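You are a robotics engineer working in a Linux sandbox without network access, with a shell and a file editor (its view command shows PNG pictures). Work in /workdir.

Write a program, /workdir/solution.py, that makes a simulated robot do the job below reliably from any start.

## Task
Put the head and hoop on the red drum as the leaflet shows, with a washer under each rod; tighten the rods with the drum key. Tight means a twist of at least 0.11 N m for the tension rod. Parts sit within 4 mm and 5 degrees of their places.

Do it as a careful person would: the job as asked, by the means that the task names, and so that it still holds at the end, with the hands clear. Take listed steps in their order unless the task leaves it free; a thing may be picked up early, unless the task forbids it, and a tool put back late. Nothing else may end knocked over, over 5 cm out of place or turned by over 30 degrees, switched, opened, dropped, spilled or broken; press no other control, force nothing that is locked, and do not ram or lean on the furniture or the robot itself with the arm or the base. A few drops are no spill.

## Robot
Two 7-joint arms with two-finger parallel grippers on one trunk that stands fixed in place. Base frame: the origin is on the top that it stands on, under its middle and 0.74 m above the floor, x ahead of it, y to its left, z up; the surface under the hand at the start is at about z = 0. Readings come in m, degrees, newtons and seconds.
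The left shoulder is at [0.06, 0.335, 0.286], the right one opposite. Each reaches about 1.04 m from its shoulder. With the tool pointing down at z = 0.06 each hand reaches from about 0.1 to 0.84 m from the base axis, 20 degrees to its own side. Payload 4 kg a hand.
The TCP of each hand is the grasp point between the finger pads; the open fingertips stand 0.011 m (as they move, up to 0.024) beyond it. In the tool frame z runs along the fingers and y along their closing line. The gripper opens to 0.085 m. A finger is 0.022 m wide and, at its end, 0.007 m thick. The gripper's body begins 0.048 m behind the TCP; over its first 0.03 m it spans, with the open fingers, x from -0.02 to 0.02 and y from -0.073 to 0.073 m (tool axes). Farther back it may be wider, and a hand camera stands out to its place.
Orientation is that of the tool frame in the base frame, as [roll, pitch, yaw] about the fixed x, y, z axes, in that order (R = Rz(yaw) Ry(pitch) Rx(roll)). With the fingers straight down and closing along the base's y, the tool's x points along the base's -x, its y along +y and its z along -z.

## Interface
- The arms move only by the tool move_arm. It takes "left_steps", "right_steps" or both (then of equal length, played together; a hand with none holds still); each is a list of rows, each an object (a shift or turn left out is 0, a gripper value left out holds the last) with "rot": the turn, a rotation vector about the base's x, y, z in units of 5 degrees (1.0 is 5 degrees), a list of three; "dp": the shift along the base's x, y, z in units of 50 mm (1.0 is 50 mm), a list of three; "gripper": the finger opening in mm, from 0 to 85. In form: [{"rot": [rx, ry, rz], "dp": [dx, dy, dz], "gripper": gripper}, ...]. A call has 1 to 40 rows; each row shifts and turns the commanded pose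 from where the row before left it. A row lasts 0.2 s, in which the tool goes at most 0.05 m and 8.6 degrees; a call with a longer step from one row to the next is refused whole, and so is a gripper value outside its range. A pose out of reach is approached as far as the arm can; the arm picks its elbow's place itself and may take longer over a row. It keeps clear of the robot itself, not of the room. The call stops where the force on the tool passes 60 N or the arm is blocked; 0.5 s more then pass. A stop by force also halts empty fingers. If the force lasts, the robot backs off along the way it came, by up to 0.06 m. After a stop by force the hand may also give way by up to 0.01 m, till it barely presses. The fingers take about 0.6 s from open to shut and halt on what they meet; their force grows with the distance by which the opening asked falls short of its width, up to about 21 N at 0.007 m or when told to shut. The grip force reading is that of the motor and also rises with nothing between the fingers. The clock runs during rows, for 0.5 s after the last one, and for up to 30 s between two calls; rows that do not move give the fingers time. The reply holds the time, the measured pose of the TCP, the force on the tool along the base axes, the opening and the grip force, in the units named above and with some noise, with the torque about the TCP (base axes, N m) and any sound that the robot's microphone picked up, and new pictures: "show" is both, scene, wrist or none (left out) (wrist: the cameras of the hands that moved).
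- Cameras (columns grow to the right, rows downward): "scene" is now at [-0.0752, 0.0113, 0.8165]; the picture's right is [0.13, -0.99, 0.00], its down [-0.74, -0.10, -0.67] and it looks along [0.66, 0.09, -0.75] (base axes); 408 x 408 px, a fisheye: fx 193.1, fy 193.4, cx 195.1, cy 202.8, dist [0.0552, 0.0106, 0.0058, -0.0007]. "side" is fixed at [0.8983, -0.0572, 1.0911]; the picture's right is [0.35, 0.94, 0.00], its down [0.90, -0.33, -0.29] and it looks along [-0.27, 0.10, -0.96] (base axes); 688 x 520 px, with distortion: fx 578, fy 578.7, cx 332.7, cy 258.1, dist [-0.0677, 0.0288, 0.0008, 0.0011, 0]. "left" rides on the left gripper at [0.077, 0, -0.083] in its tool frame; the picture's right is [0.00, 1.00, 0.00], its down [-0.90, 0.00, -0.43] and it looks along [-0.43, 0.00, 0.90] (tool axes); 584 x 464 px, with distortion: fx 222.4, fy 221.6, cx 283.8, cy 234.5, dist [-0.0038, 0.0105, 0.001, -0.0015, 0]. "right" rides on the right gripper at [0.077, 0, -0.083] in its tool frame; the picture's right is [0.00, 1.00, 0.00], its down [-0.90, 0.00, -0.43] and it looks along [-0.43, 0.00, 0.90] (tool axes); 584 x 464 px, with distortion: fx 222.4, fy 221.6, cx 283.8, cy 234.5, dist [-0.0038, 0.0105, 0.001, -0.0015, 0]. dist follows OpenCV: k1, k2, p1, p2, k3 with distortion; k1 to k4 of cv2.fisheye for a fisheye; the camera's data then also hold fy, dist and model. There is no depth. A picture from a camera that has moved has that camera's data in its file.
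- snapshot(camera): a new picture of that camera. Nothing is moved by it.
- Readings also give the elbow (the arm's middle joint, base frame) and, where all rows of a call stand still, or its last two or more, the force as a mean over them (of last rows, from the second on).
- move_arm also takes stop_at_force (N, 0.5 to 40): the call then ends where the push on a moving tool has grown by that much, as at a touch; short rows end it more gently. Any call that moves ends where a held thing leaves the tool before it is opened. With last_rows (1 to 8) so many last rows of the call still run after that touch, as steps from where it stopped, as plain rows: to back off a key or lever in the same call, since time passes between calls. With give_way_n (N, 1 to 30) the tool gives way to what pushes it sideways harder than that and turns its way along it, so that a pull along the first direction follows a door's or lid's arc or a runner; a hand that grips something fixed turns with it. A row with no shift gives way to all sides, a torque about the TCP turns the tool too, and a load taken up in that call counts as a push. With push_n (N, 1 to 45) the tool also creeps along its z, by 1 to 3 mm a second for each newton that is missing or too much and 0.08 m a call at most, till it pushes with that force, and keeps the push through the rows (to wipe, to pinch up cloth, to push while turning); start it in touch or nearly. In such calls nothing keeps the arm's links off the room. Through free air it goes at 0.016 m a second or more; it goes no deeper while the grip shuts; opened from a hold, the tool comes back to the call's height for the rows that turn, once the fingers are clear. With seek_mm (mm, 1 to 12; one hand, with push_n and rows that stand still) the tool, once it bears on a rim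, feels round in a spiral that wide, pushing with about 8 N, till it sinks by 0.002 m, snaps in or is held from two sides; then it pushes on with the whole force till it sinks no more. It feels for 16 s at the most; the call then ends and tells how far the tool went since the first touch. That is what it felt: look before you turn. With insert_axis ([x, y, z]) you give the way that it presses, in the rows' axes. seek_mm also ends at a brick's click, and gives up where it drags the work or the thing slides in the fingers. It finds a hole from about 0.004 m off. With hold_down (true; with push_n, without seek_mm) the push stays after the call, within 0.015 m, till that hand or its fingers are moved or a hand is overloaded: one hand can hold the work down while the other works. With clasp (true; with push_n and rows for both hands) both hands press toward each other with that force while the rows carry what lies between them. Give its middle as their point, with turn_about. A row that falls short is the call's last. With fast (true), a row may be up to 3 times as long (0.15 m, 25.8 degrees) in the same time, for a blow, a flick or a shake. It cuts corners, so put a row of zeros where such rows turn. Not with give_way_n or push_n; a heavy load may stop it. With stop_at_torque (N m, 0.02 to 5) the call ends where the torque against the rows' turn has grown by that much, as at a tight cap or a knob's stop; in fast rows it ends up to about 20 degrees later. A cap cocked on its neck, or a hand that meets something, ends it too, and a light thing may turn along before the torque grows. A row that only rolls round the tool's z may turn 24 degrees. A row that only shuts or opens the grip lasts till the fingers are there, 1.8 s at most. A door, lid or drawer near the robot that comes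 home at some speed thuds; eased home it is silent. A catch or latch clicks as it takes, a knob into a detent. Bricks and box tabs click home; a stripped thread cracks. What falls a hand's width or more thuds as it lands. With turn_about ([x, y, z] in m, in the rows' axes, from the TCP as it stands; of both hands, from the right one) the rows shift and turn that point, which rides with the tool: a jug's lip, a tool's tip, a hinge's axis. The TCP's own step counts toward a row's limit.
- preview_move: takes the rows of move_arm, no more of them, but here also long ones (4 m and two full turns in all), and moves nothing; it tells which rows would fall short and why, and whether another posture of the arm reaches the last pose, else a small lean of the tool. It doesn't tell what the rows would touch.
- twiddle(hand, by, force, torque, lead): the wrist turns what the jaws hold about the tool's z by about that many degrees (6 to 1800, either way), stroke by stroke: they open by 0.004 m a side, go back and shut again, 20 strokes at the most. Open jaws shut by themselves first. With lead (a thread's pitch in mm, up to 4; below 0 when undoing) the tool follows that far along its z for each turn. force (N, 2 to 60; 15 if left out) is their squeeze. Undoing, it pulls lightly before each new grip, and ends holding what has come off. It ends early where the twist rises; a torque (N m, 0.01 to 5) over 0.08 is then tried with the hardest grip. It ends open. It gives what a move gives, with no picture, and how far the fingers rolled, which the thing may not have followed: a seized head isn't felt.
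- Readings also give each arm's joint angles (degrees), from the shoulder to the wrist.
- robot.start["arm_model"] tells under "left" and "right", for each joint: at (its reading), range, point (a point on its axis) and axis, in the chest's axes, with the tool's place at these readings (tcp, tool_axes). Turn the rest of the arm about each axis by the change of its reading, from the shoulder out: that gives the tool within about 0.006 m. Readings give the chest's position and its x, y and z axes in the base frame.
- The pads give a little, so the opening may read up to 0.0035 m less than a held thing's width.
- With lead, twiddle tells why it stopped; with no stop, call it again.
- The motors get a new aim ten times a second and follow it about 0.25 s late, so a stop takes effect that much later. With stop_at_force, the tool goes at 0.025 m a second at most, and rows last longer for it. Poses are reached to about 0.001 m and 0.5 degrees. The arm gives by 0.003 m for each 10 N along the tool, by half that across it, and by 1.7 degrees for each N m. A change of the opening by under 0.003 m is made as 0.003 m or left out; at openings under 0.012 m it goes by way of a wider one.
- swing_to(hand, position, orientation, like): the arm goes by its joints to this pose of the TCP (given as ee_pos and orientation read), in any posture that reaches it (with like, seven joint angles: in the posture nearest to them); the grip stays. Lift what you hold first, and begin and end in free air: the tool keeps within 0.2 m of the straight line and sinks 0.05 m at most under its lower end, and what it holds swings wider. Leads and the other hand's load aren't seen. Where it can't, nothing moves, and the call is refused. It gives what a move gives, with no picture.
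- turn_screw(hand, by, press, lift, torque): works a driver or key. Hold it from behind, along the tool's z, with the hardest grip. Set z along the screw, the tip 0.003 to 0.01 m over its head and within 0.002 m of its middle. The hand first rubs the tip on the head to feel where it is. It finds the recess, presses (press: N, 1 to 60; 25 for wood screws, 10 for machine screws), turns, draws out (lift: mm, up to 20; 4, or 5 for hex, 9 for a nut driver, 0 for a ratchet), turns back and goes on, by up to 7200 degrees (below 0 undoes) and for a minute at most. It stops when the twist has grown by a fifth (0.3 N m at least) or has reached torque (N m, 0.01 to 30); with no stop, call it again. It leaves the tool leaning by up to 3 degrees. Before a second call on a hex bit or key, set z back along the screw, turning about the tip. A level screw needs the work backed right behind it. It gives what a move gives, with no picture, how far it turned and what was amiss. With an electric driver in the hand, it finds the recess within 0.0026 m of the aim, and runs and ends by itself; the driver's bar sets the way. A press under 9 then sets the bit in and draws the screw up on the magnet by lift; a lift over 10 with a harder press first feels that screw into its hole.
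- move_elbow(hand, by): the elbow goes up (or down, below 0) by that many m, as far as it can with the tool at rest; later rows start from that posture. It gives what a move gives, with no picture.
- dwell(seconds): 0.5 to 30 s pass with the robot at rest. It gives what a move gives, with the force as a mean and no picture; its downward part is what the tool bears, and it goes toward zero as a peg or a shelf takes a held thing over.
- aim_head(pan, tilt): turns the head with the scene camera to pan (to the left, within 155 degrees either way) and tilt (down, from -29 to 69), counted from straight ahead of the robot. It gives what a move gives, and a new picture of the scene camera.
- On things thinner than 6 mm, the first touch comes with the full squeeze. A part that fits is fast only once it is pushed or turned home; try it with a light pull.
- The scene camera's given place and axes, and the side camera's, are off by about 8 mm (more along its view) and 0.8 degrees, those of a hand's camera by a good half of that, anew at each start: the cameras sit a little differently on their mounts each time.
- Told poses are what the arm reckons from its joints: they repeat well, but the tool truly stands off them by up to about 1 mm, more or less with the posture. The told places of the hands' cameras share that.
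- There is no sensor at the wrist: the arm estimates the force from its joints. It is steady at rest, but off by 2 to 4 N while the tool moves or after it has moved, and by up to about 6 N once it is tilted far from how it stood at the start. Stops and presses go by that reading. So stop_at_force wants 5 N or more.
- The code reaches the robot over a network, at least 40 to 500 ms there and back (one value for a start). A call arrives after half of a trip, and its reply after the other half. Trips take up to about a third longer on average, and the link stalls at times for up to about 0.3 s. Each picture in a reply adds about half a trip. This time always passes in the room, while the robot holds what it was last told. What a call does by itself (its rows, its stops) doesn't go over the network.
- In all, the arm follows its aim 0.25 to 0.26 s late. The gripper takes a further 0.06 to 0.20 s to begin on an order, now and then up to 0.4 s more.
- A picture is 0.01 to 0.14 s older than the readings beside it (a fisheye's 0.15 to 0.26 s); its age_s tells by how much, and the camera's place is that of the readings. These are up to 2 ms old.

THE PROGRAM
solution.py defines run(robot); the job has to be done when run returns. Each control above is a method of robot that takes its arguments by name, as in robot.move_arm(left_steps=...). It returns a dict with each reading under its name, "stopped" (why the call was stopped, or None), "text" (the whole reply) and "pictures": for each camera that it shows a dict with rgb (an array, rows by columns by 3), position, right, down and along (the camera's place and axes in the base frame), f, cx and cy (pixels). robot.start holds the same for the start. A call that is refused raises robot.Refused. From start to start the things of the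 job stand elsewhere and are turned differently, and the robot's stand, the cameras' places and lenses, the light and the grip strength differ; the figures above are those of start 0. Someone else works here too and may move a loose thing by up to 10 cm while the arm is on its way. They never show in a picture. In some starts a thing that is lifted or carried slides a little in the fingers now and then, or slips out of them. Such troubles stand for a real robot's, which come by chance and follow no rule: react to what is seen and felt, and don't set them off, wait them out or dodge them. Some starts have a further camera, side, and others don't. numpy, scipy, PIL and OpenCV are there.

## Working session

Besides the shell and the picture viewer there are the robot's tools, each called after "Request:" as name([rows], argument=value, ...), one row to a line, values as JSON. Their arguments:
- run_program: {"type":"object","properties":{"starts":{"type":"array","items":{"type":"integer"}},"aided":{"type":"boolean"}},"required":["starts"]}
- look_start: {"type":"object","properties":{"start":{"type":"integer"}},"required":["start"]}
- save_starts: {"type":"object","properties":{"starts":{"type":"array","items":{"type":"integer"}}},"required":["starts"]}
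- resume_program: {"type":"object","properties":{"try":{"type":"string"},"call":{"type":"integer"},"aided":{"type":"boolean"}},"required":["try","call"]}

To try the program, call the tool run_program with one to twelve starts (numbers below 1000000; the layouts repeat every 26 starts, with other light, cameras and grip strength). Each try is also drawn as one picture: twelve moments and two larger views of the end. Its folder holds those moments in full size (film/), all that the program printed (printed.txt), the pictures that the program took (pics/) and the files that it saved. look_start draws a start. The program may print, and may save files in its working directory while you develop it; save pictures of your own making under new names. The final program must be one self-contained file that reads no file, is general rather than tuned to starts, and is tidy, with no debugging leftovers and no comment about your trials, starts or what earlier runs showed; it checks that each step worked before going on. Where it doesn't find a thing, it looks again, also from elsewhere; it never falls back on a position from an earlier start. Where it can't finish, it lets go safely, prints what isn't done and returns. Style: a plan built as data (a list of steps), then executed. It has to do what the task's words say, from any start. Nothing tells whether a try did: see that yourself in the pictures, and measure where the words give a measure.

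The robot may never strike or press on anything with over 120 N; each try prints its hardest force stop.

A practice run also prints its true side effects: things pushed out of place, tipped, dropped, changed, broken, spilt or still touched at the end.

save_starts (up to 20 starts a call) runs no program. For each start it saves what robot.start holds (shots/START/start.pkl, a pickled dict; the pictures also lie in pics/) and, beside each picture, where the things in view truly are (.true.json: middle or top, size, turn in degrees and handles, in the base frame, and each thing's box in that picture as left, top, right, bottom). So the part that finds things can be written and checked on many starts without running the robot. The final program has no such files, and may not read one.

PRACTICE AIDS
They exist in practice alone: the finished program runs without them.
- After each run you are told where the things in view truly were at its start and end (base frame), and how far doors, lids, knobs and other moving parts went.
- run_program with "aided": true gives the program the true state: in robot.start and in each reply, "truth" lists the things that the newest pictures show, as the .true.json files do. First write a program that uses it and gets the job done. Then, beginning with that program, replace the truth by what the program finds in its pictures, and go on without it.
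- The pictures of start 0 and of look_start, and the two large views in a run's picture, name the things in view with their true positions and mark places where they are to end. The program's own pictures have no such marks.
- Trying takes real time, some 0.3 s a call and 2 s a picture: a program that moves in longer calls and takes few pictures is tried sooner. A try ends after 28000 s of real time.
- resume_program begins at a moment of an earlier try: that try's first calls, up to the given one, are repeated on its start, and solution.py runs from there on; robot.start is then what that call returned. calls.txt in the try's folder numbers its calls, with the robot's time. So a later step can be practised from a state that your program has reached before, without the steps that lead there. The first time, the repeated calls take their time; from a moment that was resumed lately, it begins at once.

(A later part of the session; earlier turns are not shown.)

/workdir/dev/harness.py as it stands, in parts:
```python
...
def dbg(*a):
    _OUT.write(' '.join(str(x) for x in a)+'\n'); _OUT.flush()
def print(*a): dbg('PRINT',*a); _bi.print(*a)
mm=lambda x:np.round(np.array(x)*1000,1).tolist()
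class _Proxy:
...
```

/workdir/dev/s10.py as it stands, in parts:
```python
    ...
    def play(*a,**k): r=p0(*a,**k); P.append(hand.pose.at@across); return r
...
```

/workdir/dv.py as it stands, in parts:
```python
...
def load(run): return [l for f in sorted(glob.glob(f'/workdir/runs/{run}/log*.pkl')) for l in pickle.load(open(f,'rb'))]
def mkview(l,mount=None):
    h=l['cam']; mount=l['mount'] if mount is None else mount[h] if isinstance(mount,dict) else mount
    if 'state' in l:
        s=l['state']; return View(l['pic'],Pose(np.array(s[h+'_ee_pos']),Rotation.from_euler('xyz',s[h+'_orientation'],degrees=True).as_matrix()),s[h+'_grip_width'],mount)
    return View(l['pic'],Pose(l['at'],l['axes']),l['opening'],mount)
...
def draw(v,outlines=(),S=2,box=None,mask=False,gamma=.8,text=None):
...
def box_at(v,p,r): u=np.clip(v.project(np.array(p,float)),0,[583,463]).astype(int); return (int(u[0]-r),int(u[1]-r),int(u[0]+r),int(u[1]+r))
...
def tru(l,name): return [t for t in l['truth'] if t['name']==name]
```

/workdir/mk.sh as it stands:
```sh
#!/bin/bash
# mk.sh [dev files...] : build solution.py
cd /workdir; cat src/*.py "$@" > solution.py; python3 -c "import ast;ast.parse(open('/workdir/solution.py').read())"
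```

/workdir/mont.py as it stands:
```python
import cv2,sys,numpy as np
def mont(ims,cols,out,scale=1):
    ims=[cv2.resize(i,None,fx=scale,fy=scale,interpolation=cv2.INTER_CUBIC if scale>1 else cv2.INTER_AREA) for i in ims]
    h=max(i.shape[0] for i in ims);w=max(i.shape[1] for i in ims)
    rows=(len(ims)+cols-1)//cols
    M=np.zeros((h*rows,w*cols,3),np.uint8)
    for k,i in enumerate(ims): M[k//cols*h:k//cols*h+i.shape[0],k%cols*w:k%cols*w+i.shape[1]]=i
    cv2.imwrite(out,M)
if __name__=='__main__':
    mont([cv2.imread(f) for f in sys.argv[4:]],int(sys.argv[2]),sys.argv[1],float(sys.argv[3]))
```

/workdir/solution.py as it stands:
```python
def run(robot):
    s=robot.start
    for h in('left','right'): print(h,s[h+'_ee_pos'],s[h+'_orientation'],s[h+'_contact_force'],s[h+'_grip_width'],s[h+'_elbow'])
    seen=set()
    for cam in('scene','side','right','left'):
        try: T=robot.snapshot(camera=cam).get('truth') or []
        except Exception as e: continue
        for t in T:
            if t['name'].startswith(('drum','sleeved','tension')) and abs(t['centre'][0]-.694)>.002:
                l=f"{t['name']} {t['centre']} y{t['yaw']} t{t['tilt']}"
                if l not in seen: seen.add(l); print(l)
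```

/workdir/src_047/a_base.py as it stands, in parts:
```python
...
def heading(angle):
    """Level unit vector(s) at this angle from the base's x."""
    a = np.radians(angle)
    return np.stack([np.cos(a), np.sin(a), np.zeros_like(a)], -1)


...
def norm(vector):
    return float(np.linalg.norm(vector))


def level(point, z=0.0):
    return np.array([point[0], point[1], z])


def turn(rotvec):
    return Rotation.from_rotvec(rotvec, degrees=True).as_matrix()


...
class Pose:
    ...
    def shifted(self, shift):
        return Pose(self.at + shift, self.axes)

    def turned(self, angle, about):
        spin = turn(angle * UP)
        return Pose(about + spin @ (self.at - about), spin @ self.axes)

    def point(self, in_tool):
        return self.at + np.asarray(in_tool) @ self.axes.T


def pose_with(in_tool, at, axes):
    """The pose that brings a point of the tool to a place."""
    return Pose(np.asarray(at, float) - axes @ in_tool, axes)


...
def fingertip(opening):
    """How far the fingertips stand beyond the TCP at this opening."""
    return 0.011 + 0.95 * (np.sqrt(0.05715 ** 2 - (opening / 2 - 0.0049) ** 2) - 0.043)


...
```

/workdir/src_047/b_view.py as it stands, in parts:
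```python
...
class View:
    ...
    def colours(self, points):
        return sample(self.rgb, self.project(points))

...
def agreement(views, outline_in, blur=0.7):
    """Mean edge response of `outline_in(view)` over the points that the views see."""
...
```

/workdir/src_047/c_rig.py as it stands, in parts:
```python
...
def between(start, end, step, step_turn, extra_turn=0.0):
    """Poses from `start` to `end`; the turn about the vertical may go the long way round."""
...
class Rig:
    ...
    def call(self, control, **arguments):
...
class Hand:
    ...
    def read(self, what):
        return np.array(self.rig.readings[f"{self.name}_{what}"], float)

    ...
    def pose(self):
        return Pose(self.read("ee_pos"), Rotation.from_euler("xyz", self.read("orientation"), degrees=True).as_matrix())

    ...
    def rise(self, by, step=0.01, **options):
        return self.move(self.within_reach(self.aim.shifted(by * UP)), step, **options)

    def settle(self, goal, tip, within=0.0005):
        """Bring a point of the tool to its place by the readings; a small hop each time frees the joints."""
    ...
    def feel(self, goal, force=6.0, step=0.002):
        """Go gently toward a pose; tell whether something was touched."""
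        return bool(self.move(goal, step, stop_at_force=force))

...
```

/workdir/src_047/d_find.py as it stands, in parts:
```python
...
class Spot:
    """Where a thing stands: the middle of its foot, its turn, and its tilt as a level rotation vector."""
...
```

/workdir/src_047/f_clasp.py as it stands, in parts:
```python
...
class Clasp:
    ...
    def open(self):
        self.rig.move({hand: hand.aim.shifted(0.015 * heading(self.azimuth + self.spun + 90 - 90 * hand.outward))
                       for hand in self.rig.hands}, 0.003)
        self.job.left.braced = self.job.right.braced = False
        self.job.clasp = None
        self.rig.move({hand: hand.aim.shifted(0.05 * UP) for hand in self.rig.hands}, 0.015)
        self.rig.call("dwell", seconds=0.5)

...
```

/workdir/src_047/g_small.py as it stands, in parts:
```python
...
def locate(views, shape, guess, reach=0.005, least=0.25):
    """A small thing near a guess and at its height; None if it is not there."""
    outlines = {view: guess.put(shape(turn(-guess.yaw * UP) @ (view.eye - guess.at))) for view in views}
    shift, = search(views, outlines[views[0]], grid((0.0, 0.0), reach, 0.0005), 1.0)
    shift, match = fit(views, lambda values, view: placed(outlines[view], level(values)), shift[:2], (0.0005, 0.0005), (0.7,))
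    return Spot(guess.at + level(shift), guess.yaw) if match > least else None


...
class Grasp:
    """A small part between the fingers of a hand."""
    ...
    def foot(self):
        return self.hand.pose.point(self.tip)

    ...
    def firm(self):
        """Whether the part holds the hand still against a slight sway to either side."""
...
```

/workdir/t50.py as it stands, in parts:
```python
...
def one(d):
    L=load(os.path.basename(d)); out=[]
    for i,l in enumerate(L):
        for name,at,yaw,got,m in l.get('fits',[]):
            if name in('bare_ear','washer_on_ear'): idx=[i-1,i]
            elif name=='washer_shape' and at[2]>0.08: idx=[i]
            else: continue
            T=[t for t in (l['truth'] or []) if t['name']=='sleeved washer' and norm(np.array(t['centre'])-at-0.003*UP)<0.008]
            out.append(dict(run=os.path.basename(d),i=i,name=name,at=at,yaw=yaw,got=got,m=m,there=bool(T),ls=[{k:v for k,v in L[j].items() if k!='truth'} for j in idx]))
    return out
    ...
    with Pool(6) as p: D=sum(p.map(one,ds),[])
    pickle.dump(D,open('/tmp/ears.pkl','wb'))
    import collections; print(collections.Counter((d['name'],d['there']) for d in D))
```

```bash
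cd /workdir && cat > t51.py <<'E'
from dv import *
D=pickle.load(open('/tmp/ears.pkl','rb'))
def best(views,shape,guess,reach):
    r=locate(views,shape,guess,reach,-9)
    return r,agreement(views,lambda v:r.put(shape(turn(-r.yaw*UP)@(v.eye-r.at))))
def ag(views,shape,r): return agreement(views,lambda v:r.put(shape(turn(-r.yaw*UP)@(v.eye-r.at))))
hole=lambda eye: arc(0.0040,-0.0015,20)
R=[]
for d in D:
    if d['name']=='washer_shape': continue
    V=[mkview(l) for l in d['ls']]; g=Spot(d['got'],d['yaw'])
    w,mw=best(V,washer_shape,g,0.002); e,me=best(V,washer_on_ear,g,0.004); b,mb=best(V,bare_ear,g,0.004)
    ring=np.vstack([arc(r,WASHER_TALL,24) for r in(0.0042,0.0052,0.0062)])[:,:3]
    c=np.concatenate([v.colours(ring+w.at) for v in V]).mean(1)
    skin=np.median(np.concatenate([v.rgb.mean(2)[v.open_sight>.5] for v in V]))
    R.append((d['there'],mw,me,mb,ag(V,washer_shape,e),ag(V,hole,b),np.median(c),np.percentile(c,85),np.std(np.log(c+15)),skin,d['run'],d['i']))
pickle.dump(R,open('/tmp/earsR.pkl','wb'))
A=np.array([r[:10] for r in R],float)
for k,n in enumerate('there mw me mb w@e hole med p85 sd skin'.split()):
    if k: print(n,*[np.round(np.percentile(A[A[:,0]==t,k],[0,2,10,50,90,98,100]),2) for t in(1,0)])
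for n,f in(('me-mb',A[:,2]-A[:,3]),('mw-hole',A[:,1]-A[:,5])): print(n,*[np.round(np.percentile(f[A[:,0]==t],[0,2,10,50,90,98,100]),2) for t in(1,0)])
E
time python3 t51.py
```

```text
mw [0.18 0.21 0.27 0.46 0.56 0.62 0.66] [0.04 0.08 0.12 0.18 0.24 0.28 0.32]
me [0.22 0.25 0.33 0.46 0.55 0.61 0.67] [0.07 0.13 0.15 0.2  0.25 0.28 0.32]
mb [0.26 0.28 0.31 0.37 0.49 0.54 0.58] [0.07 0.3  0.35 0.45 0.56 0.62 0.68]
w@e [0.12 0.17 0.25 0.45 0.55 0.6  0.66] [-0.01  0.01  0.04  0.11  0.23  0.28  0.3 ]
hole [-0.07 -0.04 -0.    0.13  0.37  0.48  0.63] [0.03 0.16 0.3  0.52 0.66 0.75 0.77]
med [13.81 16.16 21.57 32.09 44.81 54.49 63.1 ] [ 21.87  25.73  32.17  42.58  59.05  68.24 146.35]
p85 [ 28.43  34.58  44.76  62.47  91.53 106.45 122.4 ] [ 40.19  45.7   56.41  73.53 199.86 247.04 254.19]
sd [0.13 0.18 0.22 0.37 0.58 0.65 0.71] [0.23 0.27 0.32 0.42 0.65 0.71 0.83]
skin [ 77.    82.42  89.77  99.83 116.23 128.65 135.33] [ 79.33  83.33  92.   104.   122.   132.   150.  ]
me-mb [-0.08 -0.06 -0.02  0.07  0.13  0.17  0.24] [-0.43 -0.39 -0.35 -0.26 -0.15 -0.11 -0.  ]
mw-hole [-0.09  0.01  0.12  0.27  0.41  0.45  0.49] [-0.62 -0.56 -0.49 -0.33 -0.13 -0.01  0.12]
real	0m56.478s
user	0m54.856s
sys	0m1.671s
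```

```bash
cd /workdir && cat > dev/s16.py <<'E'
def _st(tag):
    T=_ROBOT[0].snapshot(camera='scene').get('truth') or []
    sh=[t for t in T if t['name']=='drum shell'][0]; ho=[t for t in T if t['name']=='drum hoop'][0]
    dbg('  ST',tag,'shell',sh['centre'],sh['yaw'],'hoop',ho['centre'],ho['tilt'],'W',[(t['centre'][2],t['yaw']) for t in T if t['name']=='sleeved washer'],'R',[(t['centre'],t['tilt']) for t in T if t['name']=='tension rod' and t['centre'][2]>.05])
def _begin(robot):
    robot=_ROBOT[0]=_Proxy(robot)
    s0=_pk.load(open('/workdir/shots/0/start.pkl','rb')); robot.start=dict(robot.start); robot.start.setdefault('arm_model',s0['arm_model'])
    rig=Rig(robot); hand=rig.right
    return robot,rig,hand,Grasp(hand,ROD,level(hand.pose.point((-ROD.inset,0,fingertip(ROD.width))),0.0686))
def run(robot):
    robot,rig,hand,grasp=_begin(robot); _W[0]=200
    dbg('foot',mm(grasp.foot))
    hand.feel(hand.aim.shifted((ROD_SEAT-0.002-grasp.foot[2])*UP),8.0); dbg('foot',mm(grasp.foot))
    for k in range(6): rig.play({hand:[hand.aim]}); _st(k)
    dbg(grasp.firm()); _st('after')
E
./mk.sh dev/harness.py dev/s10.py dev/s16.py
```

```text
(no output)
```

Request:
resume_program(try="047_start70", call=199, aided=true)

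```text
start 70: the program ran to its end; ended at 398 s after 17 calls; force stops 0; side effects: tom rod0 is still touched; picture: runs/056_start70/film.png
truly, at the start (base frame, m): drum shell middle [0.524, -0.066, 0.05], turned -178.0 degrees; drum head middle [0.56, -0.295, 0.069], turned 90.0 degrees; drum hoop middle [0.554, 0.322, 0.015], turned -156.0 degrees; sleeved washer middle [0.694, -0.17, 0.033], turned 90.0 degrees; sleeved washer middle [0.694, -0.132, 0.033], turned 90.0 degrees; sleeved washer middle [0.694, -0.094, 0.033], turned 90.0 degrees; sleeved washer middle [0.694, -0.056, 0.033], turned 90.0 degrees; tension rod middle [0.694, -0.018, 0.03], turned 90.0 degrees; tension rod middle [0.694, 0.02, 0.03], turned 90.0 degrees; tension rod middle [0.694, 0.058, 0.03], turned 90.0 degrees; tension rod middle [0.694, 0.096, 0.03], turned 90.0 degrees; leaflet middle [0.221, -0.022, 0.133], turned 102.0 degrees; drum key middle [0.694, 0.145, 0.05], turned -180.0 degrees
truly, at the end (base frame, m): drum shell middle [0.525, -0.065, 0.05], turned -178.0 degrees; drum head middle [0.524, -0.064, 0.093], turned 75.0 degrees; drum hoop middle [0.524, -0.065, 0.098], turned -178.0 degrees; sleeved washer middle [0.607, 0.024, 0.097], turned 137.0 degrees; sleeved washer middle [0.436, 0.018, 0.097], turned -133.0 degrees; sleeved washer middle [0.613, -0.149, 0.097], turned 47.0 degrees; tension rod middle [0.608, 0.024, 0.09], turned 137.0 degrees; tension rod middle [0.694, 0.02, 0.03], turned 90.0 degrees; tension rod middle [0.694, 0.058, 0.03], turned 90.0 degrees; tension rod middle [0.694, 0.096, 0.03], turned 90.0 degrees; drum key middle [0.694, 0.145, 0.05], turned -180.0 degrees; yellow patch lead middle [0.415, 0.532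, 0.004]; yellow patch plug middle [0.276, 0.508, 0.008], turned -90.0 degrees; green patch lead middle [0.415, 0.625, 0.004]; yellow patch plug middle [0.276, 0.556, 0.008], turned -90.0 degrees; green patch plug middle [0.276, 0.601, 0.008], turned -90.0 degrees
```

```bash
cd /workdir && cat $(ls -d runs/05[6-9]_start70 | tail -1)/out.txt | cut -c1-330
```

```text
foot [607.1, 24.5, 68.6]
  #1 t=384.8 6 r [607.3, 23.9, 136.0] [179.9, -10.2, 46.8] F[1.4, 3.7, 0.7] Tz0.05 w5.2 q7=6.2 
foot [608.5, 24.9, 59.3]
  #2 t=385.8 1 r [607.3, 23.9, 136.0] [179.9, -10.2, 46.8] F[1.6, 4.3, 0.0] Tz0.04 w5.2 q7=6.2 
  ST 0 shell [0.525, -0.065, 0.05] -178.0 hoop [0.524, -0.065, 0.098] 0 W [(0.097, 137.0), (0.097, -133.0), (0.097, 47.0)] R [([0.608, 0.024, 0.09], 0)]
  #4 t=387.2 1 r [607.3, 23.9, 136.0] [179.9, -10.2, 46.8] F[1.6, 4.0, 0.1] Tz0.05 w5.2 q7=6.2 
  ST 1 shell [0.525, -0.065, 0.05] -178.0 hoop [0.524, -0.065, 0.098] 0 W [(0.097, 137.0), (0.097, -133.0), (0.097, 47.0)] R [([0.608, 0.024, 0.09], 0)]
  #6 t=388.6 1 r [607.3, 23.9, 136.0] [180.0, -10.3, 46.8] F[1.5, 3.9, 0.1] Tz0.04 w5.2 q7=6.2 
  ST 2 shell [0.525, -0.065, 0.05] -178.0 hoop [0.524, -0.065, 0.098] 0 W [(0.097, 137.0), (0.097, -133.0), (0.097, 47.0)] R [([0.608, 0.024, 0.09], 0)]
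  #8 t=390.0 1 r [607.3, 23.9, 136.0] [180.0, -10.3, 46.8] F[1.7, 4.0, 0.2] Tz0.05 w5.2 q7=6.2 
  ST 3 shell [0.525, -0.065, 0.05] -178.0 hoop [0.524, -0.065, 0.098] 0 W [(0.097, 137.0), (0.097, -133.0), (0.097, 47.0)] R [([0.608, 0.024, 0.09], 0)]
  #10 t=391.4 1 r [607.3, 23.9, 136.0] [180.0, -10.3, 46.8] F[1.4, 4.2, 0.0] Tz0.04 w5.2 q7=6.2 
  ST 4 shell [0.525, -0.065, 0.05] -178.0 hoop [0.524, -0.065, 0.098] 0 W [(0.097, 137.0), (0.097, -133.0), (0.097, 47.0)] R [([0.608, 0.024, 0.09], 0)]
  #12 t=392.9 1 r [607.3, 23.9, 136.0] [180.0, -10.3, 46.8] F[1.2, 4.1, 0.2] Tz0.05 w5.2 q7=6.2 
  ST 5 shell [0.525, -0.065, 0.05] -178.0 hoop [0.524, -0.065, 0.098] 0 W [(0.097, 137.0), (0.097, -133.0), (0.097, 47.0)] R [([0.608, 0.024, 0.09], 0)]
  #14 t=394.6 3 r [607.3, 23.8, 136.0] [180.0, -10.3, 46.9] F[0.4, 5.0, 0.5] Tz0.05 w5.2 q7=6.3 
  #15 t=396.0 3 r [607.2, 23.9, 136.0] [179.9, -10.2, 46.7] F[2.3, 2.0, 0.5] Tz0.05 w5.2 q7=6.1 
  #16 t=397.0 1 r [607.3, 23.9, 136.0] [179.9, -10.3, 46.8] F[1.7, 4.3, 0.2] Tz0.05 w5.2 q7=6.2 
FIRM 0.1
True
  ST after shell [0.525, -0.065, 0.05] -178.0 hoop [0.524, -0.065, 0.098] 0 W [(0.097, 137.0), (0.097, -133.0), (0.097, 47.0)] R [([0.608, 0.024, 0.09], 0)]
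```

```bash
cd /workdir && sed -i '/^def run(robot):/,$d' dev/s16.py && cat >> dev/s16.py <<'E'
def run(robot):
    dbg(robot.start['text'][-600:], robot.start['stopped'])
    robot,rig,hand,grasp=_begin(robot); _W[0]=200
    for k in range(8): rig.call('dwell',seconds=0.5); _st(k)
E
./mk.sh dev/harness.py dev/s10.py dev/s16.py
```

```text
(no output)
```

Request:
resume_program(try="047_start70", call=200, aided=true)

```text
start 70: the program ran to its end; ended at 399 s after 16 calls; force stops 0; side effects: tom rod0 is still touched; picture: runs/057_start70/film.png
truly, at the start (base frame, m): drum shell middle [0.524, -0.066, 0.05], turned -178.0 degrees; drum head middle [0.56, -0.295, 0.069], turned 90.0 degrees; drum hoop middle [0.554, 0.322, 0.015], turned -156.0 degrees; sleeved washer middle [0.694, -0.17, 0.033], turned 90.0 degrees; sleeved washer middle [0.694, -0.132, 0.033], turned 90.0 degrees; sleeved washer middle [0.694, -0.094, 0.033], turned 90.0 degrees; sleeved washer middle [0.694, -0.056, 0.033], turned 90.0 degrees; tension rod middle [0.694, -0.018, 0.03], turned 90.0 degrees; tension rod middle [0.694, 0.02, 0.03], turned 90.0 degrees; tension rod middle [0.694, 0.058, 0.03], turned 90.0 degrees; tension rod middle [0.694, 0.096, 0.03], turned 90.0 degrees; leaflet middle [0.221, -0.022, 0.133], turned 102.0 degrees; drum key middle [0.694, 0.145, 0.05], turned -180.0 degrees
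truly, at the end (base frame, m): drum shell middle [0.527, -0.064, 0.05], turned -178.0 degrees; drum head middle [0.527, -0.064, 0.093], turned 75.0 degrees; drum hoop middle [0.527, -0.063, 0.098], turned -178.0 degrees; sleeved washer middle [0.609, 0.027, 0.097], turned 153.0 degrees; sleeved washer middle [0.437, 0.02, 0.097], turned -132.0 degrees; sleeved washer middle [0.616, -0.145, 0.097], turned 50.0 degrees; tension rod middle [0.61, 0.026, 0.092], turned 137.0 degrees; tension rod middle [0.694, 0.02, 0.03], turned 90.0 degrees; tension rod middle [0.694, 0.058, 0.03], turned 90.0 degrees; tension rod middle [0.694, 0.096, 0.03], turned 90.0 degrees; drum key middle [0.694, 0.145, 0.05], turned -180.0 degrees; yellow patch lead middle [0.415, 0.532, 0.004]; yellow patch plug middle [0.276, 0.508, 0.008], turned -90.0 degrees; green patch lead middle [0.415, 0.625, 0.004]; yellow patch plug middle [0.276, 0.556, 0.008], turned -90.0 degrees; green patch plug middle [0.276, 0.601, 0.008], turned -90.0 degrees
```

```bash
cd /workdir && cat $(ls -d runs/05[6-9]_start70 | tail -1)/out.txt | sed 's/ l \[.* r \[/ r [/' | cut -c1-250
```

```text
.7, -10.1, 46.7]
right_contact_force: [0.3, 2.4, -2.6]
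right_ft_torque: [-0.3, 0.32, 0.04]
right_grip_width: 0.0052
right_grasp_force: 43.0
right_joint angles: [22.6, 49.5, -18.7, 65.6, 13.7, 57.2, 6.4]
right_elbow: [0.3561, -0.2131, 0.5611]
right joints allow a turn about the tool's z of: [220.0, -190.0]
chest position: [-0.0, -0.0001, 0.2857]
chest axes: [[1.0, 0.0, 0.0], [0.0, 1.0, 0.0], [0.0, 0.0, 1.0]]
head pan, tilt: [1.9, 39.5]
stopped in row 6 (right hand): the force on the tool changed by as much as was asked; the commanded pose now lies on the row's line, as far along as the tool got stopped in row 6 (right hand): the force on the tool changed by as much as was asked; th
  #1 t=386.1 dwell r [606.8, 23.0, 138.1] [179.9, -9.7, 46.7] F[-0.2, 1.7, -1.2] Tz-0.06 w5.2 q7=6.2 
  ST 0 shell [0.527, -0.064, 0.05] -178.0 hoop [0.526, -0.064, 0.098] 0 W [(0.097, 137.0), (0.097, -134.0), (0.097, 46.0)] R [([0.609, 0.026, 0.092], 0)]
  #3 t=387.9 dwell r [606.6, 23.0, 137.8] [-179.7, -9.9, 46.8] F[0.3, -0.2, -1.1] Tz0.0 w5.2 q7=6.6 
  ST 1 shell [0.527, -0.064, 0.05] -178.0 hoop [0.527, -0.063, 0.098] 0 W [(0.097, 153.0), (0.097, -132.0), (0.097, 50.0)] R [([0.61, 0.026, 0.092], 0)]
  #5 t=389.6 dwell r [606.6, 23.0, 137.8] [-179.7, -9.9, 46.8] F[0.3, -0.1, -1.0] Tz-0.01 w5.2 q7=6.6 
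  ST 2 shell [0.527, -0.064, 0.05] -178.0 hoop [0.527, -0.063, 0.098] 0 W [(0.097, 153.0), (0.097, -132.0), (0.097, 50.0)] R [([0.61, 0.026, 0.092], 0)]
  #7 t=391.3 dwell r [606.6, 23.0, 137.8] [-179.7, -9.9, 46.8] F[0.5, -0.4, -0.8] Tz0.0 w5.2 q7=6.6 
  ST 3 shell [0.527, -0.064, 0.05] -178.0 hoop [0.527, -0.063, 0.098] 0 W [(0.097, 153.0), (0.097, -132.0), (0.097, 50.0)] R [([0.61, 0.026, 0.092], 0)]
  #9 t=393.0 dwell r [606.6, 23.0, 137.8] [-179.7, -9.9, 46.8] F[0.1, -0.4, -1.1] Tz-0.01 w5.2 q7=6.6 
  ST 4 shell [0.527, -0.064, 0.05] -178.0 hoop [0.527, -0.063, 0.098] 0 W [(0.097, 153.0), (0.097, -132.0), (0.097, 50.0)] R [([0.61, 0.026, 0.092], 0)]
  #11 t=394.7 dwell r [606.6, 23.0, 137.8] [-179.7, -9.9, 46.8] F[0.4, -0.4, -1.0] Tz0.0 w5.2 q7=6.6 
  ST 5 shell [0.527, -0.064, 0.05] -178.0 hoop [0.527, -0.063, 0.098] 0 W [(0.097, 153.0), (0.097, -132.0), (0.097, 50.0)] R [([0.61, 0.026, 0.092], 0)]
  #13 t=396.4 dwell r [606.6, 23.0, 137.8] [-179.7, -9.9, 46.8] F[0.1, -0.3, -1.0] Tz-0.01 w5.2 q7=6.6 
  ST 6 shell [0.527, -0.064, 0.05] -178.0 hoop [0.527, -0.063, 0.098] 0 W [(0.097, 153.0), (0.097, -132.0), (0.097, 50.0)] R [([0.61, 0.026, 0.092], 0)]
  #15 t=398.1 dwell r [606.6, 23.0, 137.8] [-179.7, -9.9, 46.8] F[0.3, -0.5, -1.3] Tz0.0 w5.2 q7=6.6 
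  ST 7 shell [0.527, -0.064, 0.05] -178.0 hoop [0.527, -0.063, 0.098] 0 W [(0.097, 153.0), (0.097, -132.0), (0.097, 50.0)] R [([0.61, 0.026, 0.092], 0)]
```

```bash
cd /workdir && sed -i '/^def run(robot):/,$d' dev/s16.py && cat >> dev/s16.py <<'E'
def _state():
    T=_ROBOT[0].snapshot(camera='scene').get('truth') or []
    sh=[t for t in T if t['name']=='drum shell'][0]
    return np.array(sh['centre']),sh['yaw'],[(t['centre'][2],t['yaw']) for t in T if t['name']=='sleeved washer'],[np.array(t['centre']) for t in T if t['name']=='tension rod' and t['centre'][2]>.05][0]
def run(robot):
    robot,rig,hand,grasp=_begin(robot); _W[0]=30; _MOST[0]=900
    side=47.0; rng=np.random.default_rng(SEED); axes0=hand.pose.axes; lug0=np.array([0.6082,0.0247,0]); sh0=np.array([0.524,-0.066,0.05])
    for k in range(36):
        back=(k+SEED)%2
        sh,yaw,W,rod=_state()
        axis=level(lug0+sh-sh0); swing=rng.uniform(0.0016,0.003)*heading(rng.uniform(0,360))
        along=(swing-ROD.grip*UP)/norm(swing-ROD.grip*UP)
        axes=turn(np.degrees(np.cross(-UP,along)))@axes0
        hand.settle(pose_with(grasp.tip,level(axis+swing,LUG_TOP+0.006),axes),grasp.tip)
        deep=hand.aim.shifted((grasp.foot[2]-ROD_SEAT+0.002)*along); way=between(hand.aim,deep,0.002,8.0)
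        if back: stopped=rig.play({hand:way+[deep.shifted(-0.002*along)]},stop_at_force=8.0,last_rows=1)
        else: stopped=rig.play({hand:way},stop_at_force=8.0)
        z,F=grasp.foot[2],hand.read('contact_force')[2]
        firm=grasp.firm() or grasp.firm()
        sh1,yaw1,W1,rod1=_state()
        dbg('TRIAL',k,'back' if back else 'stay',f'off {norm(swing)*1e3:.1f} stop {bool(stopped)} z {z*1e3:.1f} F {F} firm {firm} rod {rod1[2]} moved {norm(sh1-sh)*1e3:.0f} W',[round(b[1]-a[1]) for a,b in zip(W,W1)],[w[0] for w in W1 if w[0]!=0.097])
        if firm:
            start=hand.aim
            hand.rig.play({hand:[start.turned(a,grasp.foot) for a in np.arange(8,121,8)]})
            hand.rise(0.009,0.002,stop_at_force=8); dbg('UNDO',mm(grasp.foot),_state()[3])
            if _state()[3][2]<0.094: break
            start=hand.aim; hand.rig.play({hand:[start.turned(-a,grasp.foot) for a in np.arange(8,121,8)]})
        else: hand.rise(LUG_TOP+0.005-grasp.foot[2],0.004)
SEED=0
E
./mk.sh dev/harness.py dev/s10.py dev/s16.py
```

```text
(no output)
```

Request:
resume_program(try="047_start70", call=199, aided=true)

```text
start 70: the program ran to its end; ended at 965 s after 463 calls; force stops 1, the hardest at 60 N; side effects: tom rod0 is still touched; picture: runs/058_start70/film.png
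truly, at the start (base frame, m): drum shell middle [0.524, -0.066, 0.05], turned -178.0 degrees; drum head middle [0.56, -0.295, 0.069], turned 90.0 degrees; drum hoop middle [0.554, 0.322, 0.015], turned -156.0 degrees; sleeved washer middle [0.694, -0.17, 0.033], turned 90.0 degrees; sleeved washer middle [0.694, -0.132, 0.033], turned 90.0 degrees; sleeved washer middle [0.694, -0.094, 0.033], turned 90.0 degrees; sleeved washer middle [0.694, -0.056, 0.033], turned 90.0 degrees; tension rod middle [0.694, -0.018, 0.03], turned 90.0 degrees; tension rod middle [0.694, 0.02, 0.03], turned 90.0 degrees; tension rod middle [0.694, 0.058, 0.03], turned 90.0 degrees; tension rod middle [0.694, 0.096, 0.03], turned 90.0 degrees; leaflet middle [0.221, -0.022, 0.133], turned 102.0 degrees; drum key middle [0.694, 0.145, 0.05], turned -180.0 degrees
truly, at the end (base frame, m): drum shell middle [0.528, -0.065, 0.05], turned -177.0 degrees; drum head middle [0.529, -0.064, 0.093], turned 77.0 degrees; drum hoop middle [0.528, -0.064, 0.098], turned -178.0 degrees; sleeved washer middle [0.612, 0.025, 0.097], turned 92.0 degrees; sleeved washer middle [0.44, 0.019, 0.097], turned -132.0 degrees; sleeved washer middle [0.618, -0.147, 0.097], turned 47.0 degrees; tension rod middle [0.613, 0.025, 0.098], turned -43.0 degrees; tension rod middle [0.694, 0.02, 0.03], turned 90.0 degrees; tension rod middle [0.694, 0.058, 0.03], turned 90.0 degrees; tension rod middle [0.694, 0.096, 0.03], turned 90.0 degrees; drum key middle [0.694, 0.145, 0.05], turned -180.0 degrees; yellow patch lead middle [0.415, 0.532, 0.004]; yellow patch plug middle [0.276, 0.508, 0.008], turned -90.0 degrees; green patch lead middle [0.415, 0.625, 0.004]; yellow patch plug middle [0.276, 0.556,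 0.008], turned -90.0 degrees; green patch plug middle [0.276, 0.601, 0.008], turned -90.0 degrees
```

```bash
cd /workdir && grep -E "^TRIAL|^UNDO" $(ls -d runs/05[6-9]_start70 | tail -1)/out.txt | cut -c1-150
```

```text
TRIAL 0 stay off 2.5 stop False z 61.8 F 3.7 firm False rod 0.092 moved 0 W [0, 0, 0] []
TRIAL 1 back off 1.7 stop False z 59.4 F -2.0 firm True rod 0.09 moved 0 W [-1, -1, -1] []
UNDO [610.1, 23.7, 68.5] [0.611 0.022 0.099]
TRIAL 2 stay off 2.7 stop False z 59.8 F 2.4 firm True rod 0.09 moved 1 W [2, 0, -1] []
UNDO [612.6, 20.3, 66.5] [0.61  0.019 0.097]
TRIAL 3 back off 2.4 stop False z 60.0 F -0.5 firm False rod 0.09 moved 0 W [2, 1, 2] []
TRIAL 4 stay off 2.4 stop False z 58.2 F -1.2 firm False rod 0.088 moved 0 W [0, 0, 0] []
TRIAL 5 back off 2.7 stop False z 60.4 F -1.2 firm False rod 0.09 moved 0 W [1, 0, 0] []
TRIAL 6 stay off 2.8 stop False z 59.6 F 1.5 firm False rod 0.089 moved 0 W [0, 0, 0] []
TRIAL 7 back off 2.6 stop False z 60.0 F -1.4 firm False rod 0.091 moved 0 W [1, 0, 0] []
TRIAL 8 stay off 2.8 stop False z 61.8 F 3.9 firm False rod 0.092 moved 0 W [2, 1, 1] [0.1]
TRIAL 9 back off 2.0 stop False z 61.5 F 2.0 firm False rod 0.092 moved 0 W [0, 0, 0] []
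TRIAL 10 stay off 1.6 stop False z 60.2 F 1.6 firm False rod 0.09 moved 0 W [-1, -1, -1] []
TRIAL 11 back off 2.5 stop False z 60.2 F -0.5 firm False rod 0.091 moved 0 W [0, 1, 1] [0.098]
TRIAL 12 stay off 2.5 stop False z 61.1 F 2.8 firm False rod 0.092 moved 0 W [1, 0, 0] []
TRIAL 13 back off 3.0 stop False z 60.1 F -1.0 firm False rod 0.091 moved 0 W [-1, -1, 0] []
TRIAL 14 stay off 2.6 stop False z 60.2 F 3.2 firm True rod 0.09 moved 0 W [-1, 0, 0] [0.098]
UNDO [608.5, 18.4, 66.5] [0.607 0.019 0.097]
TRIAL 15 back off 2.6 stop False z 61.3 F 1.2 firm False rod 0.092 moved 0 W [-5, 2, 2] []
TRIAL 16 stay off 1.8 stop False z 59.8 F 0.9 firm False rod 0.09 moved 0 W [-1, -1, -1] []
TRIAL 17 back off 2.3 stop False z 61.0 F 2.3 firm False rod 0.092 moved 0 W [1, 1, 2] []
TRIAL 18 stay off 2.3 stop False z 58.6 F 0.1 firm False rod 0.09 moved 0 W [0, -1, -1] []
TRIAL 19 back off 2.9 stop False z 61.1 F 1.9 firm False rod 0.092 moved 0 W [0, 1, 1] []
TRIAL 20 stay off 2.4 stop False z 60.8 F 1.6 firm False rod 0.092 moved 0 W [0, 0, 0] []
TRIAL 21 back off 2.4 stop False z 61.0 F 1.6 firm False rod 0.092 moved 0 W [-1, 0, 0] []
TRIAL 22 stay off 2.1 stop False z 58.9 F -1.3 firm False rod 0.09 moved 0 W [-2, -1, -1] []
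TRIAL 23 back off 1.9 stop False z 59.5 F -0.9 firm False rod 0.091 moved 0 W [1, 1, 1] []
TRIAL 24 stay off 1.7 stop False z 61.0 F 4.1 firm False rod 0.092 moved 0 W [0, -1, 0] []
TRIAL 25 back off 2.7 stop False z 60.8 F -1.4 firm False rod 0.091 moved 0 W [4, 0, 0] []
TRIAL 26 stay off 2.8 stop True z 61.0 F 0.8 firm False rod 0.092 moved 0 W [-2, -1, -2] []
TRIAL 27 back off 2.1 stop False z 59.9 F -1.0 firm False rod 0.091 moved 0 W [2, 1, 1] []
TRIAL 28 stay off 2.2 stop False z 61.1 F 4.8 firm False rod 0.092 moved 0 W [-1, 0, -1] [0.098]
TRIAL 29 back off 1.9 stop False z 60.9 F 1.2 firm False rod 0.091 moved 0 W [2, 1, 1] []
TRIAL 30 stay off 2.2 stop False z 58.8 F 1.9 firm False rod 0.088 moved 0 W [1, 0, 1] []
TRIAL 31 back off 1.7 stop False z 60.1 F 1.2 firm False rod 0.091 moved 0 W [1, 0, -1] [0.098]
TRIAL 32 stay off 2.0 stop False z 60.9 F 2.9 firm False rod 0.092 moved 0 W [-1, 0, 0] [0.098]
TRIAL 33 back off 1.9 stop False z 61.1 F 0.9 firm False rod 0.092 moved 0 W [-45, 0, 0] []
TRIAL 34 stay off 2.1 stop False z 60.5 F 3.4 firm False rod 0.089 moved 0 W [0, 0, 0] []
TRIAL 35 back off 2.5 stop False z 60.9 F 1.3 firm False rod 0.092 moved 0 W [0, 0, 0] [0.098]
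```

```bash
cd /workdir && grep -n -B3 -A2 "stopped" runs/058_start70/out.txt | cut -c1-170 | head -50; sed -i '/^def run(robot):/,$d' dev/s16.py && cat >> dev/s16.py <<'E'
def run(robot):
    robot,rig,hand,grasp=_begin(robot); _W[0]=60
    hand.rise(0.002); _st('risen')
    dbg(grasp.firm() or grasp.firm()); _st('swayed')
E
./mk.sh dev/harness.py dev/s10.py dev/s16.py
```

```text
255-  #243 t=695.2 3 r [608.3, 24.1, 135.4] [177.2, -10.2, 47.3] F[-0.2, 0.0, -0.6] Tz0.13 w5.2 q7=2.8 
256-  #244 t=696.1 1 r [608.9, 23.6, 134.1] [177.4, -10.2, 47.3] F[-0.8, 0.7, -1.8] Tz0.11 w5.2 q7=3.0 
257-FIRM 2.4
258:  #245 t=697.2 3 r [609.5, 24.0, 136.3] [177.2, -10.2, 47.3] F[0.5, 2.4, -1.2] Tz0.01 w5.2 q7=3.0 >> stops so far: 1, the hardest a | stopped in row 2 (right hand):
259-  #246 t=698.6 3 r [608.1, 26.3, 135.5] [177.2, -10.3, 47.2] F[-0.9, -1.5, 1.1] Tz-0.03 w5.2 q7=2.5 >> stops so far: 1, the hardest a
260-  #247 t=699.5 1 r [608.2, 26.0, 135.4] [177.4, -10.4, 47.2] F[-0.7, -0.1, 0.3] Tz-0.02 w5.2 q7=2.7 >> stops so far: 1, the hardest a
--
359-  #339 t=810.9 4 r [613.4, 22.2, 146.0] [178.7, -12.9, 47.2] F[-1.7, 1.4, -1.3] Tz-0.04 w5.2 q7=5.3 >> stops so far: 1, the hardest a
360-  #340 t=812.2 3 r [610.4, 23.7, 145.5] [178.6, -12.8, 47.2] F[-0.9, 1.7, -0.8] Tz0.08 w5.2 q7=4.9 >> stops so far: 1, the hardest a
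361-  #341 t=813.6 3 r [610.4, 23.9, 145.8] [178.6, -12.9, 47.2] F[-1.0, 1.7, -1.2] Tz0.06 w5.2 q7=4.9 >> stops so far: 1, the hardest a
362:  #342 t=816.1 6 r [610.4, 23.9, 137.5] [178.6, -12.8, 47.2] F[-2.4, 0.6, 0.8] Tz0.12 w5.2 q7=4.7 >> stops so far: 1, the hardest a | stopped in row 6 (right hand):
363-  #343 t=817.5 3 r [611.3, 23.0, 137.6] [178.7, -12.9, 47.2] F[-2.2, 1.4, 0.6] Tz0.08 w5.2 q7=4.9 >> stops so far: 1, the hardest a
364-  #344 t=818.9 3 r [608.9, 25.8, 137.4] [178.6, -12.8, 47.2] F[-1.6, 0.4, 0.7] Tz-0.05 w5.2 q7=4.5 >> stops so far: 1, the hardest a
```

Request:
resume_program(try="047_start70", call=200, aided=true)

```text
start 70: the program ran to its end; ended at 394 s after 9 calls; force stops 0; side effects: tom rod0 is still touched; picture: runs/059_start70/film.png
truly, at the start (base frame, m): drum shell middle [0.524, -0.066, 0.05], turned -178.0 degrees; drum head middle [0.56, -0.295, 0.069], turned 90.0 degrees; drum hoop middle [0.554, 0.322, 0.015], turned -156.0 degrees; sleeved washer middle [0.694, -0.17, 0.033], turned 90.0 degrees; sleeved washer middle [0.694, -0.132, 0.033], turned 90.0 degrees; sleeved washer middle [0.694, -0.094, 0.033], turned 90.0 degrees; sleeved washer middle [0.694, -0.056, 0.033], turned 90.0 degrees; tension rod middle [0.694, -0.018, 0.03], turned 90.0 degrees; tension rod middle [0.694, 0.02, 0.03], turned 90.0 degrees; tension rod middle [0.694, 0.058, 0.03], turned 90.0 degrees; tension rod middle [0.694, 0.096, 0.03], turned 90.0 degrees; leaflet middle [0.221, -0.022, 0.133], turned 102.0 degrees; drum key middle [0.694, 0.145, 0.05], turned -180.0 degrees
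truly, at the end (base frame, m): drum shell middle [0.525, -0.064, 0.05], turned -178.0 degrees; drum head middle [0.524, -0.064, 0.093], turned 75.0 degrees; drum hoop middle [0.524, -0.065, 0.098], turned -178.0 degrees; sleeved washer middle [0.607, 0.025, 0.097], turned 137.0 degrees; sleeved washer middle [0.434, 0.018, 0.097], turned -132.0 degrees; sleeved washer middle [0.613, -0.147, 0.097], turned 47.0 degrees; tension rod middle [0.607, 0.024, 0.094], turned 137.0 degrees; tension rod middle [0.694, 0.02, 0.03], turned 90.0 degrees; tension rod middle [0.694, 0.058, 0.03], turned 90.0 degrees; tension rod middle [0.694, 0.096, 0.03], turned 90.0 degrees; drum key middle [0.694, 0.145, 0.05], turned -180.0 degrees; yellow patch lead middle [0.415, 0.532, 0.004]; yellow patch plug middle [0.276, 0.508, 0.008], turned -90.0 degrees; green patch lead middle [0.415, 0.625, 0.004]; yellow patch plug middle [0.276, 0.556, 0.008], turned -90.0 degrees; green patch plug middle [0.276, 0.601, 0.008], turned -90.0 degrees
```

```bash
cd /workdir && cat $(ls -d runs/0[56][0-9]_start70 | tail -1)/out.txt | cut -c1-220
```

```text
  #1 t=385.8 1 r [606.1, 23.1, 140.0] [-180.0, -9.8, 46.8] F[-0.1, 1.8, -2.1] Tz-0.12 w5.2 q7=6.2 
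  ST risen shell [0.525, -0.064, 0.05] -178.0 hoop [0.524, -0.065, 0.098] 0 W [(0.097, 137.0), (0.097, -132.0), (0.097, 47.0)] R [([0.607, 0.024, 0.094], 0)]
  #3 t=387.7 3 r [607.4, 22.1, 140.3] [180.0, -9.8, 46.7] F[-0.9, 2.0, -2.2] Tz-0.09 w5.2 q7=6.4 
  #4 t=389.1 3 r [605.4, 24.2, 140.0] [180.0, -9.8, 46.7] F[0.2, 1.1, -2.6] Tz-0.02 w5.2 q7=6.1 
  #5 t=390.0 1 r [606.6, 22.8, 139.7] [180.0, -9.8, 46.7] F[-0.5, 1.6, -3.0] Tz-0.11 w5.2 q7=6.3 
FIRM 2.9
  #6 t=391.4 3 r [607.6, 22.1, 140.2] [-179.9, -9.8, 46.7] F[-1.4, 2.0, -2.8] Tz-0.08 w5.2 q7=6.5 
  #7 t=392.8 3 r [605.0, 24.5, 140.1] [179.9, -9.8, 46.8] F[-0.3, 0.5, -3.1] Tz-0.03 w5.2 q7=6.0 
  #8 t=393.8 1 r [606.4, 23.5, 140.0] [-180.0, -9.8, 46.7] F[-0.3, 0.5, -3.3] Tz-0.08 w5.2 q7=6.2 
FIRM 3.5
False
  ST swayed shell [0.525, -0.064, 0.05] -178.0 hoop [0.524, -0.065, 0.098] 0 W [(0.097, 137.0), (0.097, -132.0), (0.097, 47.0)] R [([0.607, 0.024, 0.094], 0)]
```

```bash
cd /workdir && cat > t52.py <<'E'
from dv import *
D=pickle.load(open('/tmp/ears.pkl','rb'))
def best(views,shape,guess,reach):
    r=locate(views,shape,guess,reach,-9)
    return r,agreement(views,lambda v:r.put(shape(turn(-r.yaw*UP)@(v.eye-r.at))))
R=[]
for d in D:
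    if d['name']=='washer_on_ear': continue
    for k in range(len(d['ls'])):
        V=[mkview(d['ls'][k])]; g=Spot(d['got'],d['yaw'])
        w,mw=best(V,washer_shape,g,0.004); e,me=best(V,washer_on_ear,g,0.004); b,mb=best(V,bare_ear,g,0.004)
        R.append((d['there'],k+10*(d['name']=='washer_shape'),mw,me,mb,d['run'],d['i'],mm(turn(-d['yaw']*UP)@(V[0].eye-d['got']))))
pickle.dump(R,open('/tmp/earsR2.pkl','wb'))
A=np.array([r[:5] for r in R],float)
for n,f in(('mw',A[:,2]),('me',A[:,3]),('mb',A[:,4]),('me-mb',A[:,3]-A[:,4]),('mw-mb',A[:,2]-A[:,4])):
    print(n); 
    for t,k in((1,10),(0,0),(0,1),(0,10)): print('   ',t,k,np.round(np.percentile(f[(A[:,0]==t)&(A[:,1]==k)],[0,2,10,50,90,98,100]),2))
print([r[7] for r in R if r[1]==0][:2],[r[7] for r in R if r[1]==1][:2],[r[7] for r in R if r[1]==10][:2])
print([r[:7] for r in R if r[1]==10 and not r[0]])
E
time python3 t52.py
```

```text
mw
    1 10 [0.33 0.39 0.44 0.51 0.58 0.61 0.7 ]
    0 0 [0.11 0.14 0.17 0.24 0.34 0.39 0.41]
    0 1 [0.15 0.17 0.21 0.28 0.36 0.39 0.43]
    0 10 [0.37 0.37 0.37 0.38 0.4  0.4  0.4 ]
me
    1 10 [0.38 0.45 0.48 0.54 0.59 0.61 0.64]
    0 0 [0.09 0.13 0.16 0.24 0.31 0.36 0.43]
    0 1 [0.11 0.13 0.16 0.21 0.27 0.31 0.34]
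    0 10 [0.39 0.4  0.41 0.45 0.46 0.47 0.47]
mb
    1 10 [0.32 0.35 0.39 0.43 0.48 0.51 0.56]
    0 0 [0.11 0.25 0.31 0.43 0.62 0.69 0.73]
    0 1 [0.19 0.32 0.38 0.52 0.65 0.71 0.74]
    0 10 [0.45 0.45 0.45 0.45 0.48 0.48 0.48]
me-mb
    1 10 [-0.03  0.    0.03  0.11  0.16  0.19  0.26]
    0 0 [-0.43 -0.39 -0.33 -0.21 -0.1  -0.04  0.01]
    0 1 [-0.51 -0.48 -0.43 -0.3  -0.18 -0.1  -0.03]
    0 10 [-0.06 -0.06 -0.05 -0.02 -0.   -0.   -0.  ]
mw-mb
    1 10 [-0.11 -0.07 -0.    0.08  0.16  0.2   0.26]
    0 0 [-0.44 -0.41 -0.34 -0.2  -0.06 -0.01  0.1 ]
    0 1 [-0.47 -0.43 -0.38 -0.24 -0.09  0.    0.07]
    0 10 [-0.08 -0.08 -0.08 -0.08 -0.07 -0.07 -0.07]
[[41.9, 1.49, 167.55], [41.54, 2.51, 166.55]] [[63.94, 1.56, 167.05], [63.13, 1.8, 166.35]] [[83.98, 2.01, 156.85], [83.26, 2.6, 156.35]]
[(False, 10, np.float64(0.3724752827238921), np.float64(0.3946561554604358), np.float64(0.4517204714177167), '040_start11', 51), (False, 10, np.float64(0.38175364596799555), np.float64(0.4489945566923113), np.float64(0.4497687652976319), '043_start26', 57), (False, 10, np.float64(0.4001828608895563), np.float64(0.46663464199304716), np.float64(0.48281524464728726), '043_start26', 61)]
real	0m40.597s
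user	0m37.311s
sys	0m3.427s
```

```bash
cd /workdir && cat > t53.py <<'E'
from dv import *
R=pickle.load(open('/tmp/earsR2.pkl','rb'))
P=sorted([r for r in R if r[1]==10 and r[0]],key=lambda r:r[3]-r[4])[:5]; N=[r for r in R if r[1]==10 and not r[0]]
N2=sorted([r for r in R if r[1]==1],key=lambda r:r[4]-r[3])[:4]
ims=[]
for r in N+P+N2:
    L=load(r[5]); l=L[r[6]]; v=mkview(l); f=l['fits'][-1]
    T=[(t['centre'],t['tilt']) for t in tru(l,'sleeved washer') if norm(np.array(t['centre'])-f[1])<0.04]
    print(r[5],r[6],r[0],f'{r[3]:.2f} {r[4]:.2f}',mm(f[1]),T)
    ims.append(draw(v,[],4,box_at(v,f[3],36),text=f'{r[0]} {r[3]:.2f} {r[4]:.2f}'))
cv2.imwrite('/tmp/w.png',np.vstack([np.hstack(ims[k:k+4]) for k in(0,4,8)]))
E
python3 t53.py
```

```text
040_start11 51 False 0.39 0.45 [615.91, 14.93, 94.0] [([0.618, 0.014, 0.107], 3)]
043_start26 57 False 0.45 0.45 [444.19, 47.73, 94.0] [([0.444, 0.049, 0.106], 3)]
043_start26 61 False 0.47 0.48 [415.03, -119.16, 94.0] [([0.414, -0.12, 0.105], 3)]
046_start54 53 True 0.47 0.50 [594.13, -151.66, 94.0] [([0.594, -0.151, 0.097], 0)]
045_start47 55 True 0.44 0.46 [439.18, 106.28, 94.0] [([0.439, 0.106, 0.097], 0)]
040_start18 61 True 0.48 0.50 [611.85, -148.85, 94.0] [([0.612, -0.15, 0.097], 0)]
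040_start9 65 True 0.55 0.56 [601.16, -123.35, 94.0] [([0.602, -0.123, 0.097], 0)]
043_start28 57 True 0.51 0.51 [594.44, -152.47, 94.0] [([0.595, -0.152, 0.097], 0)]
043_start31 74 False 0.16 0.19 [623.04, -145.96, 94.0] [([0.624, -0.147, 0.132], 0)]
046_start52 50 False 0.26 0.32 [411.23, -119.48, 94.0] [([0.41, -0.119, 0.132], 0)]
046_start52 54 False 0.25 0.32 [581.0, -150.26, 94.0] [([0.581, -0.15, 0.132], 0)]
043_start31 66 False 0.29 0.37 [442.07, 17.71, 94.0] []
```

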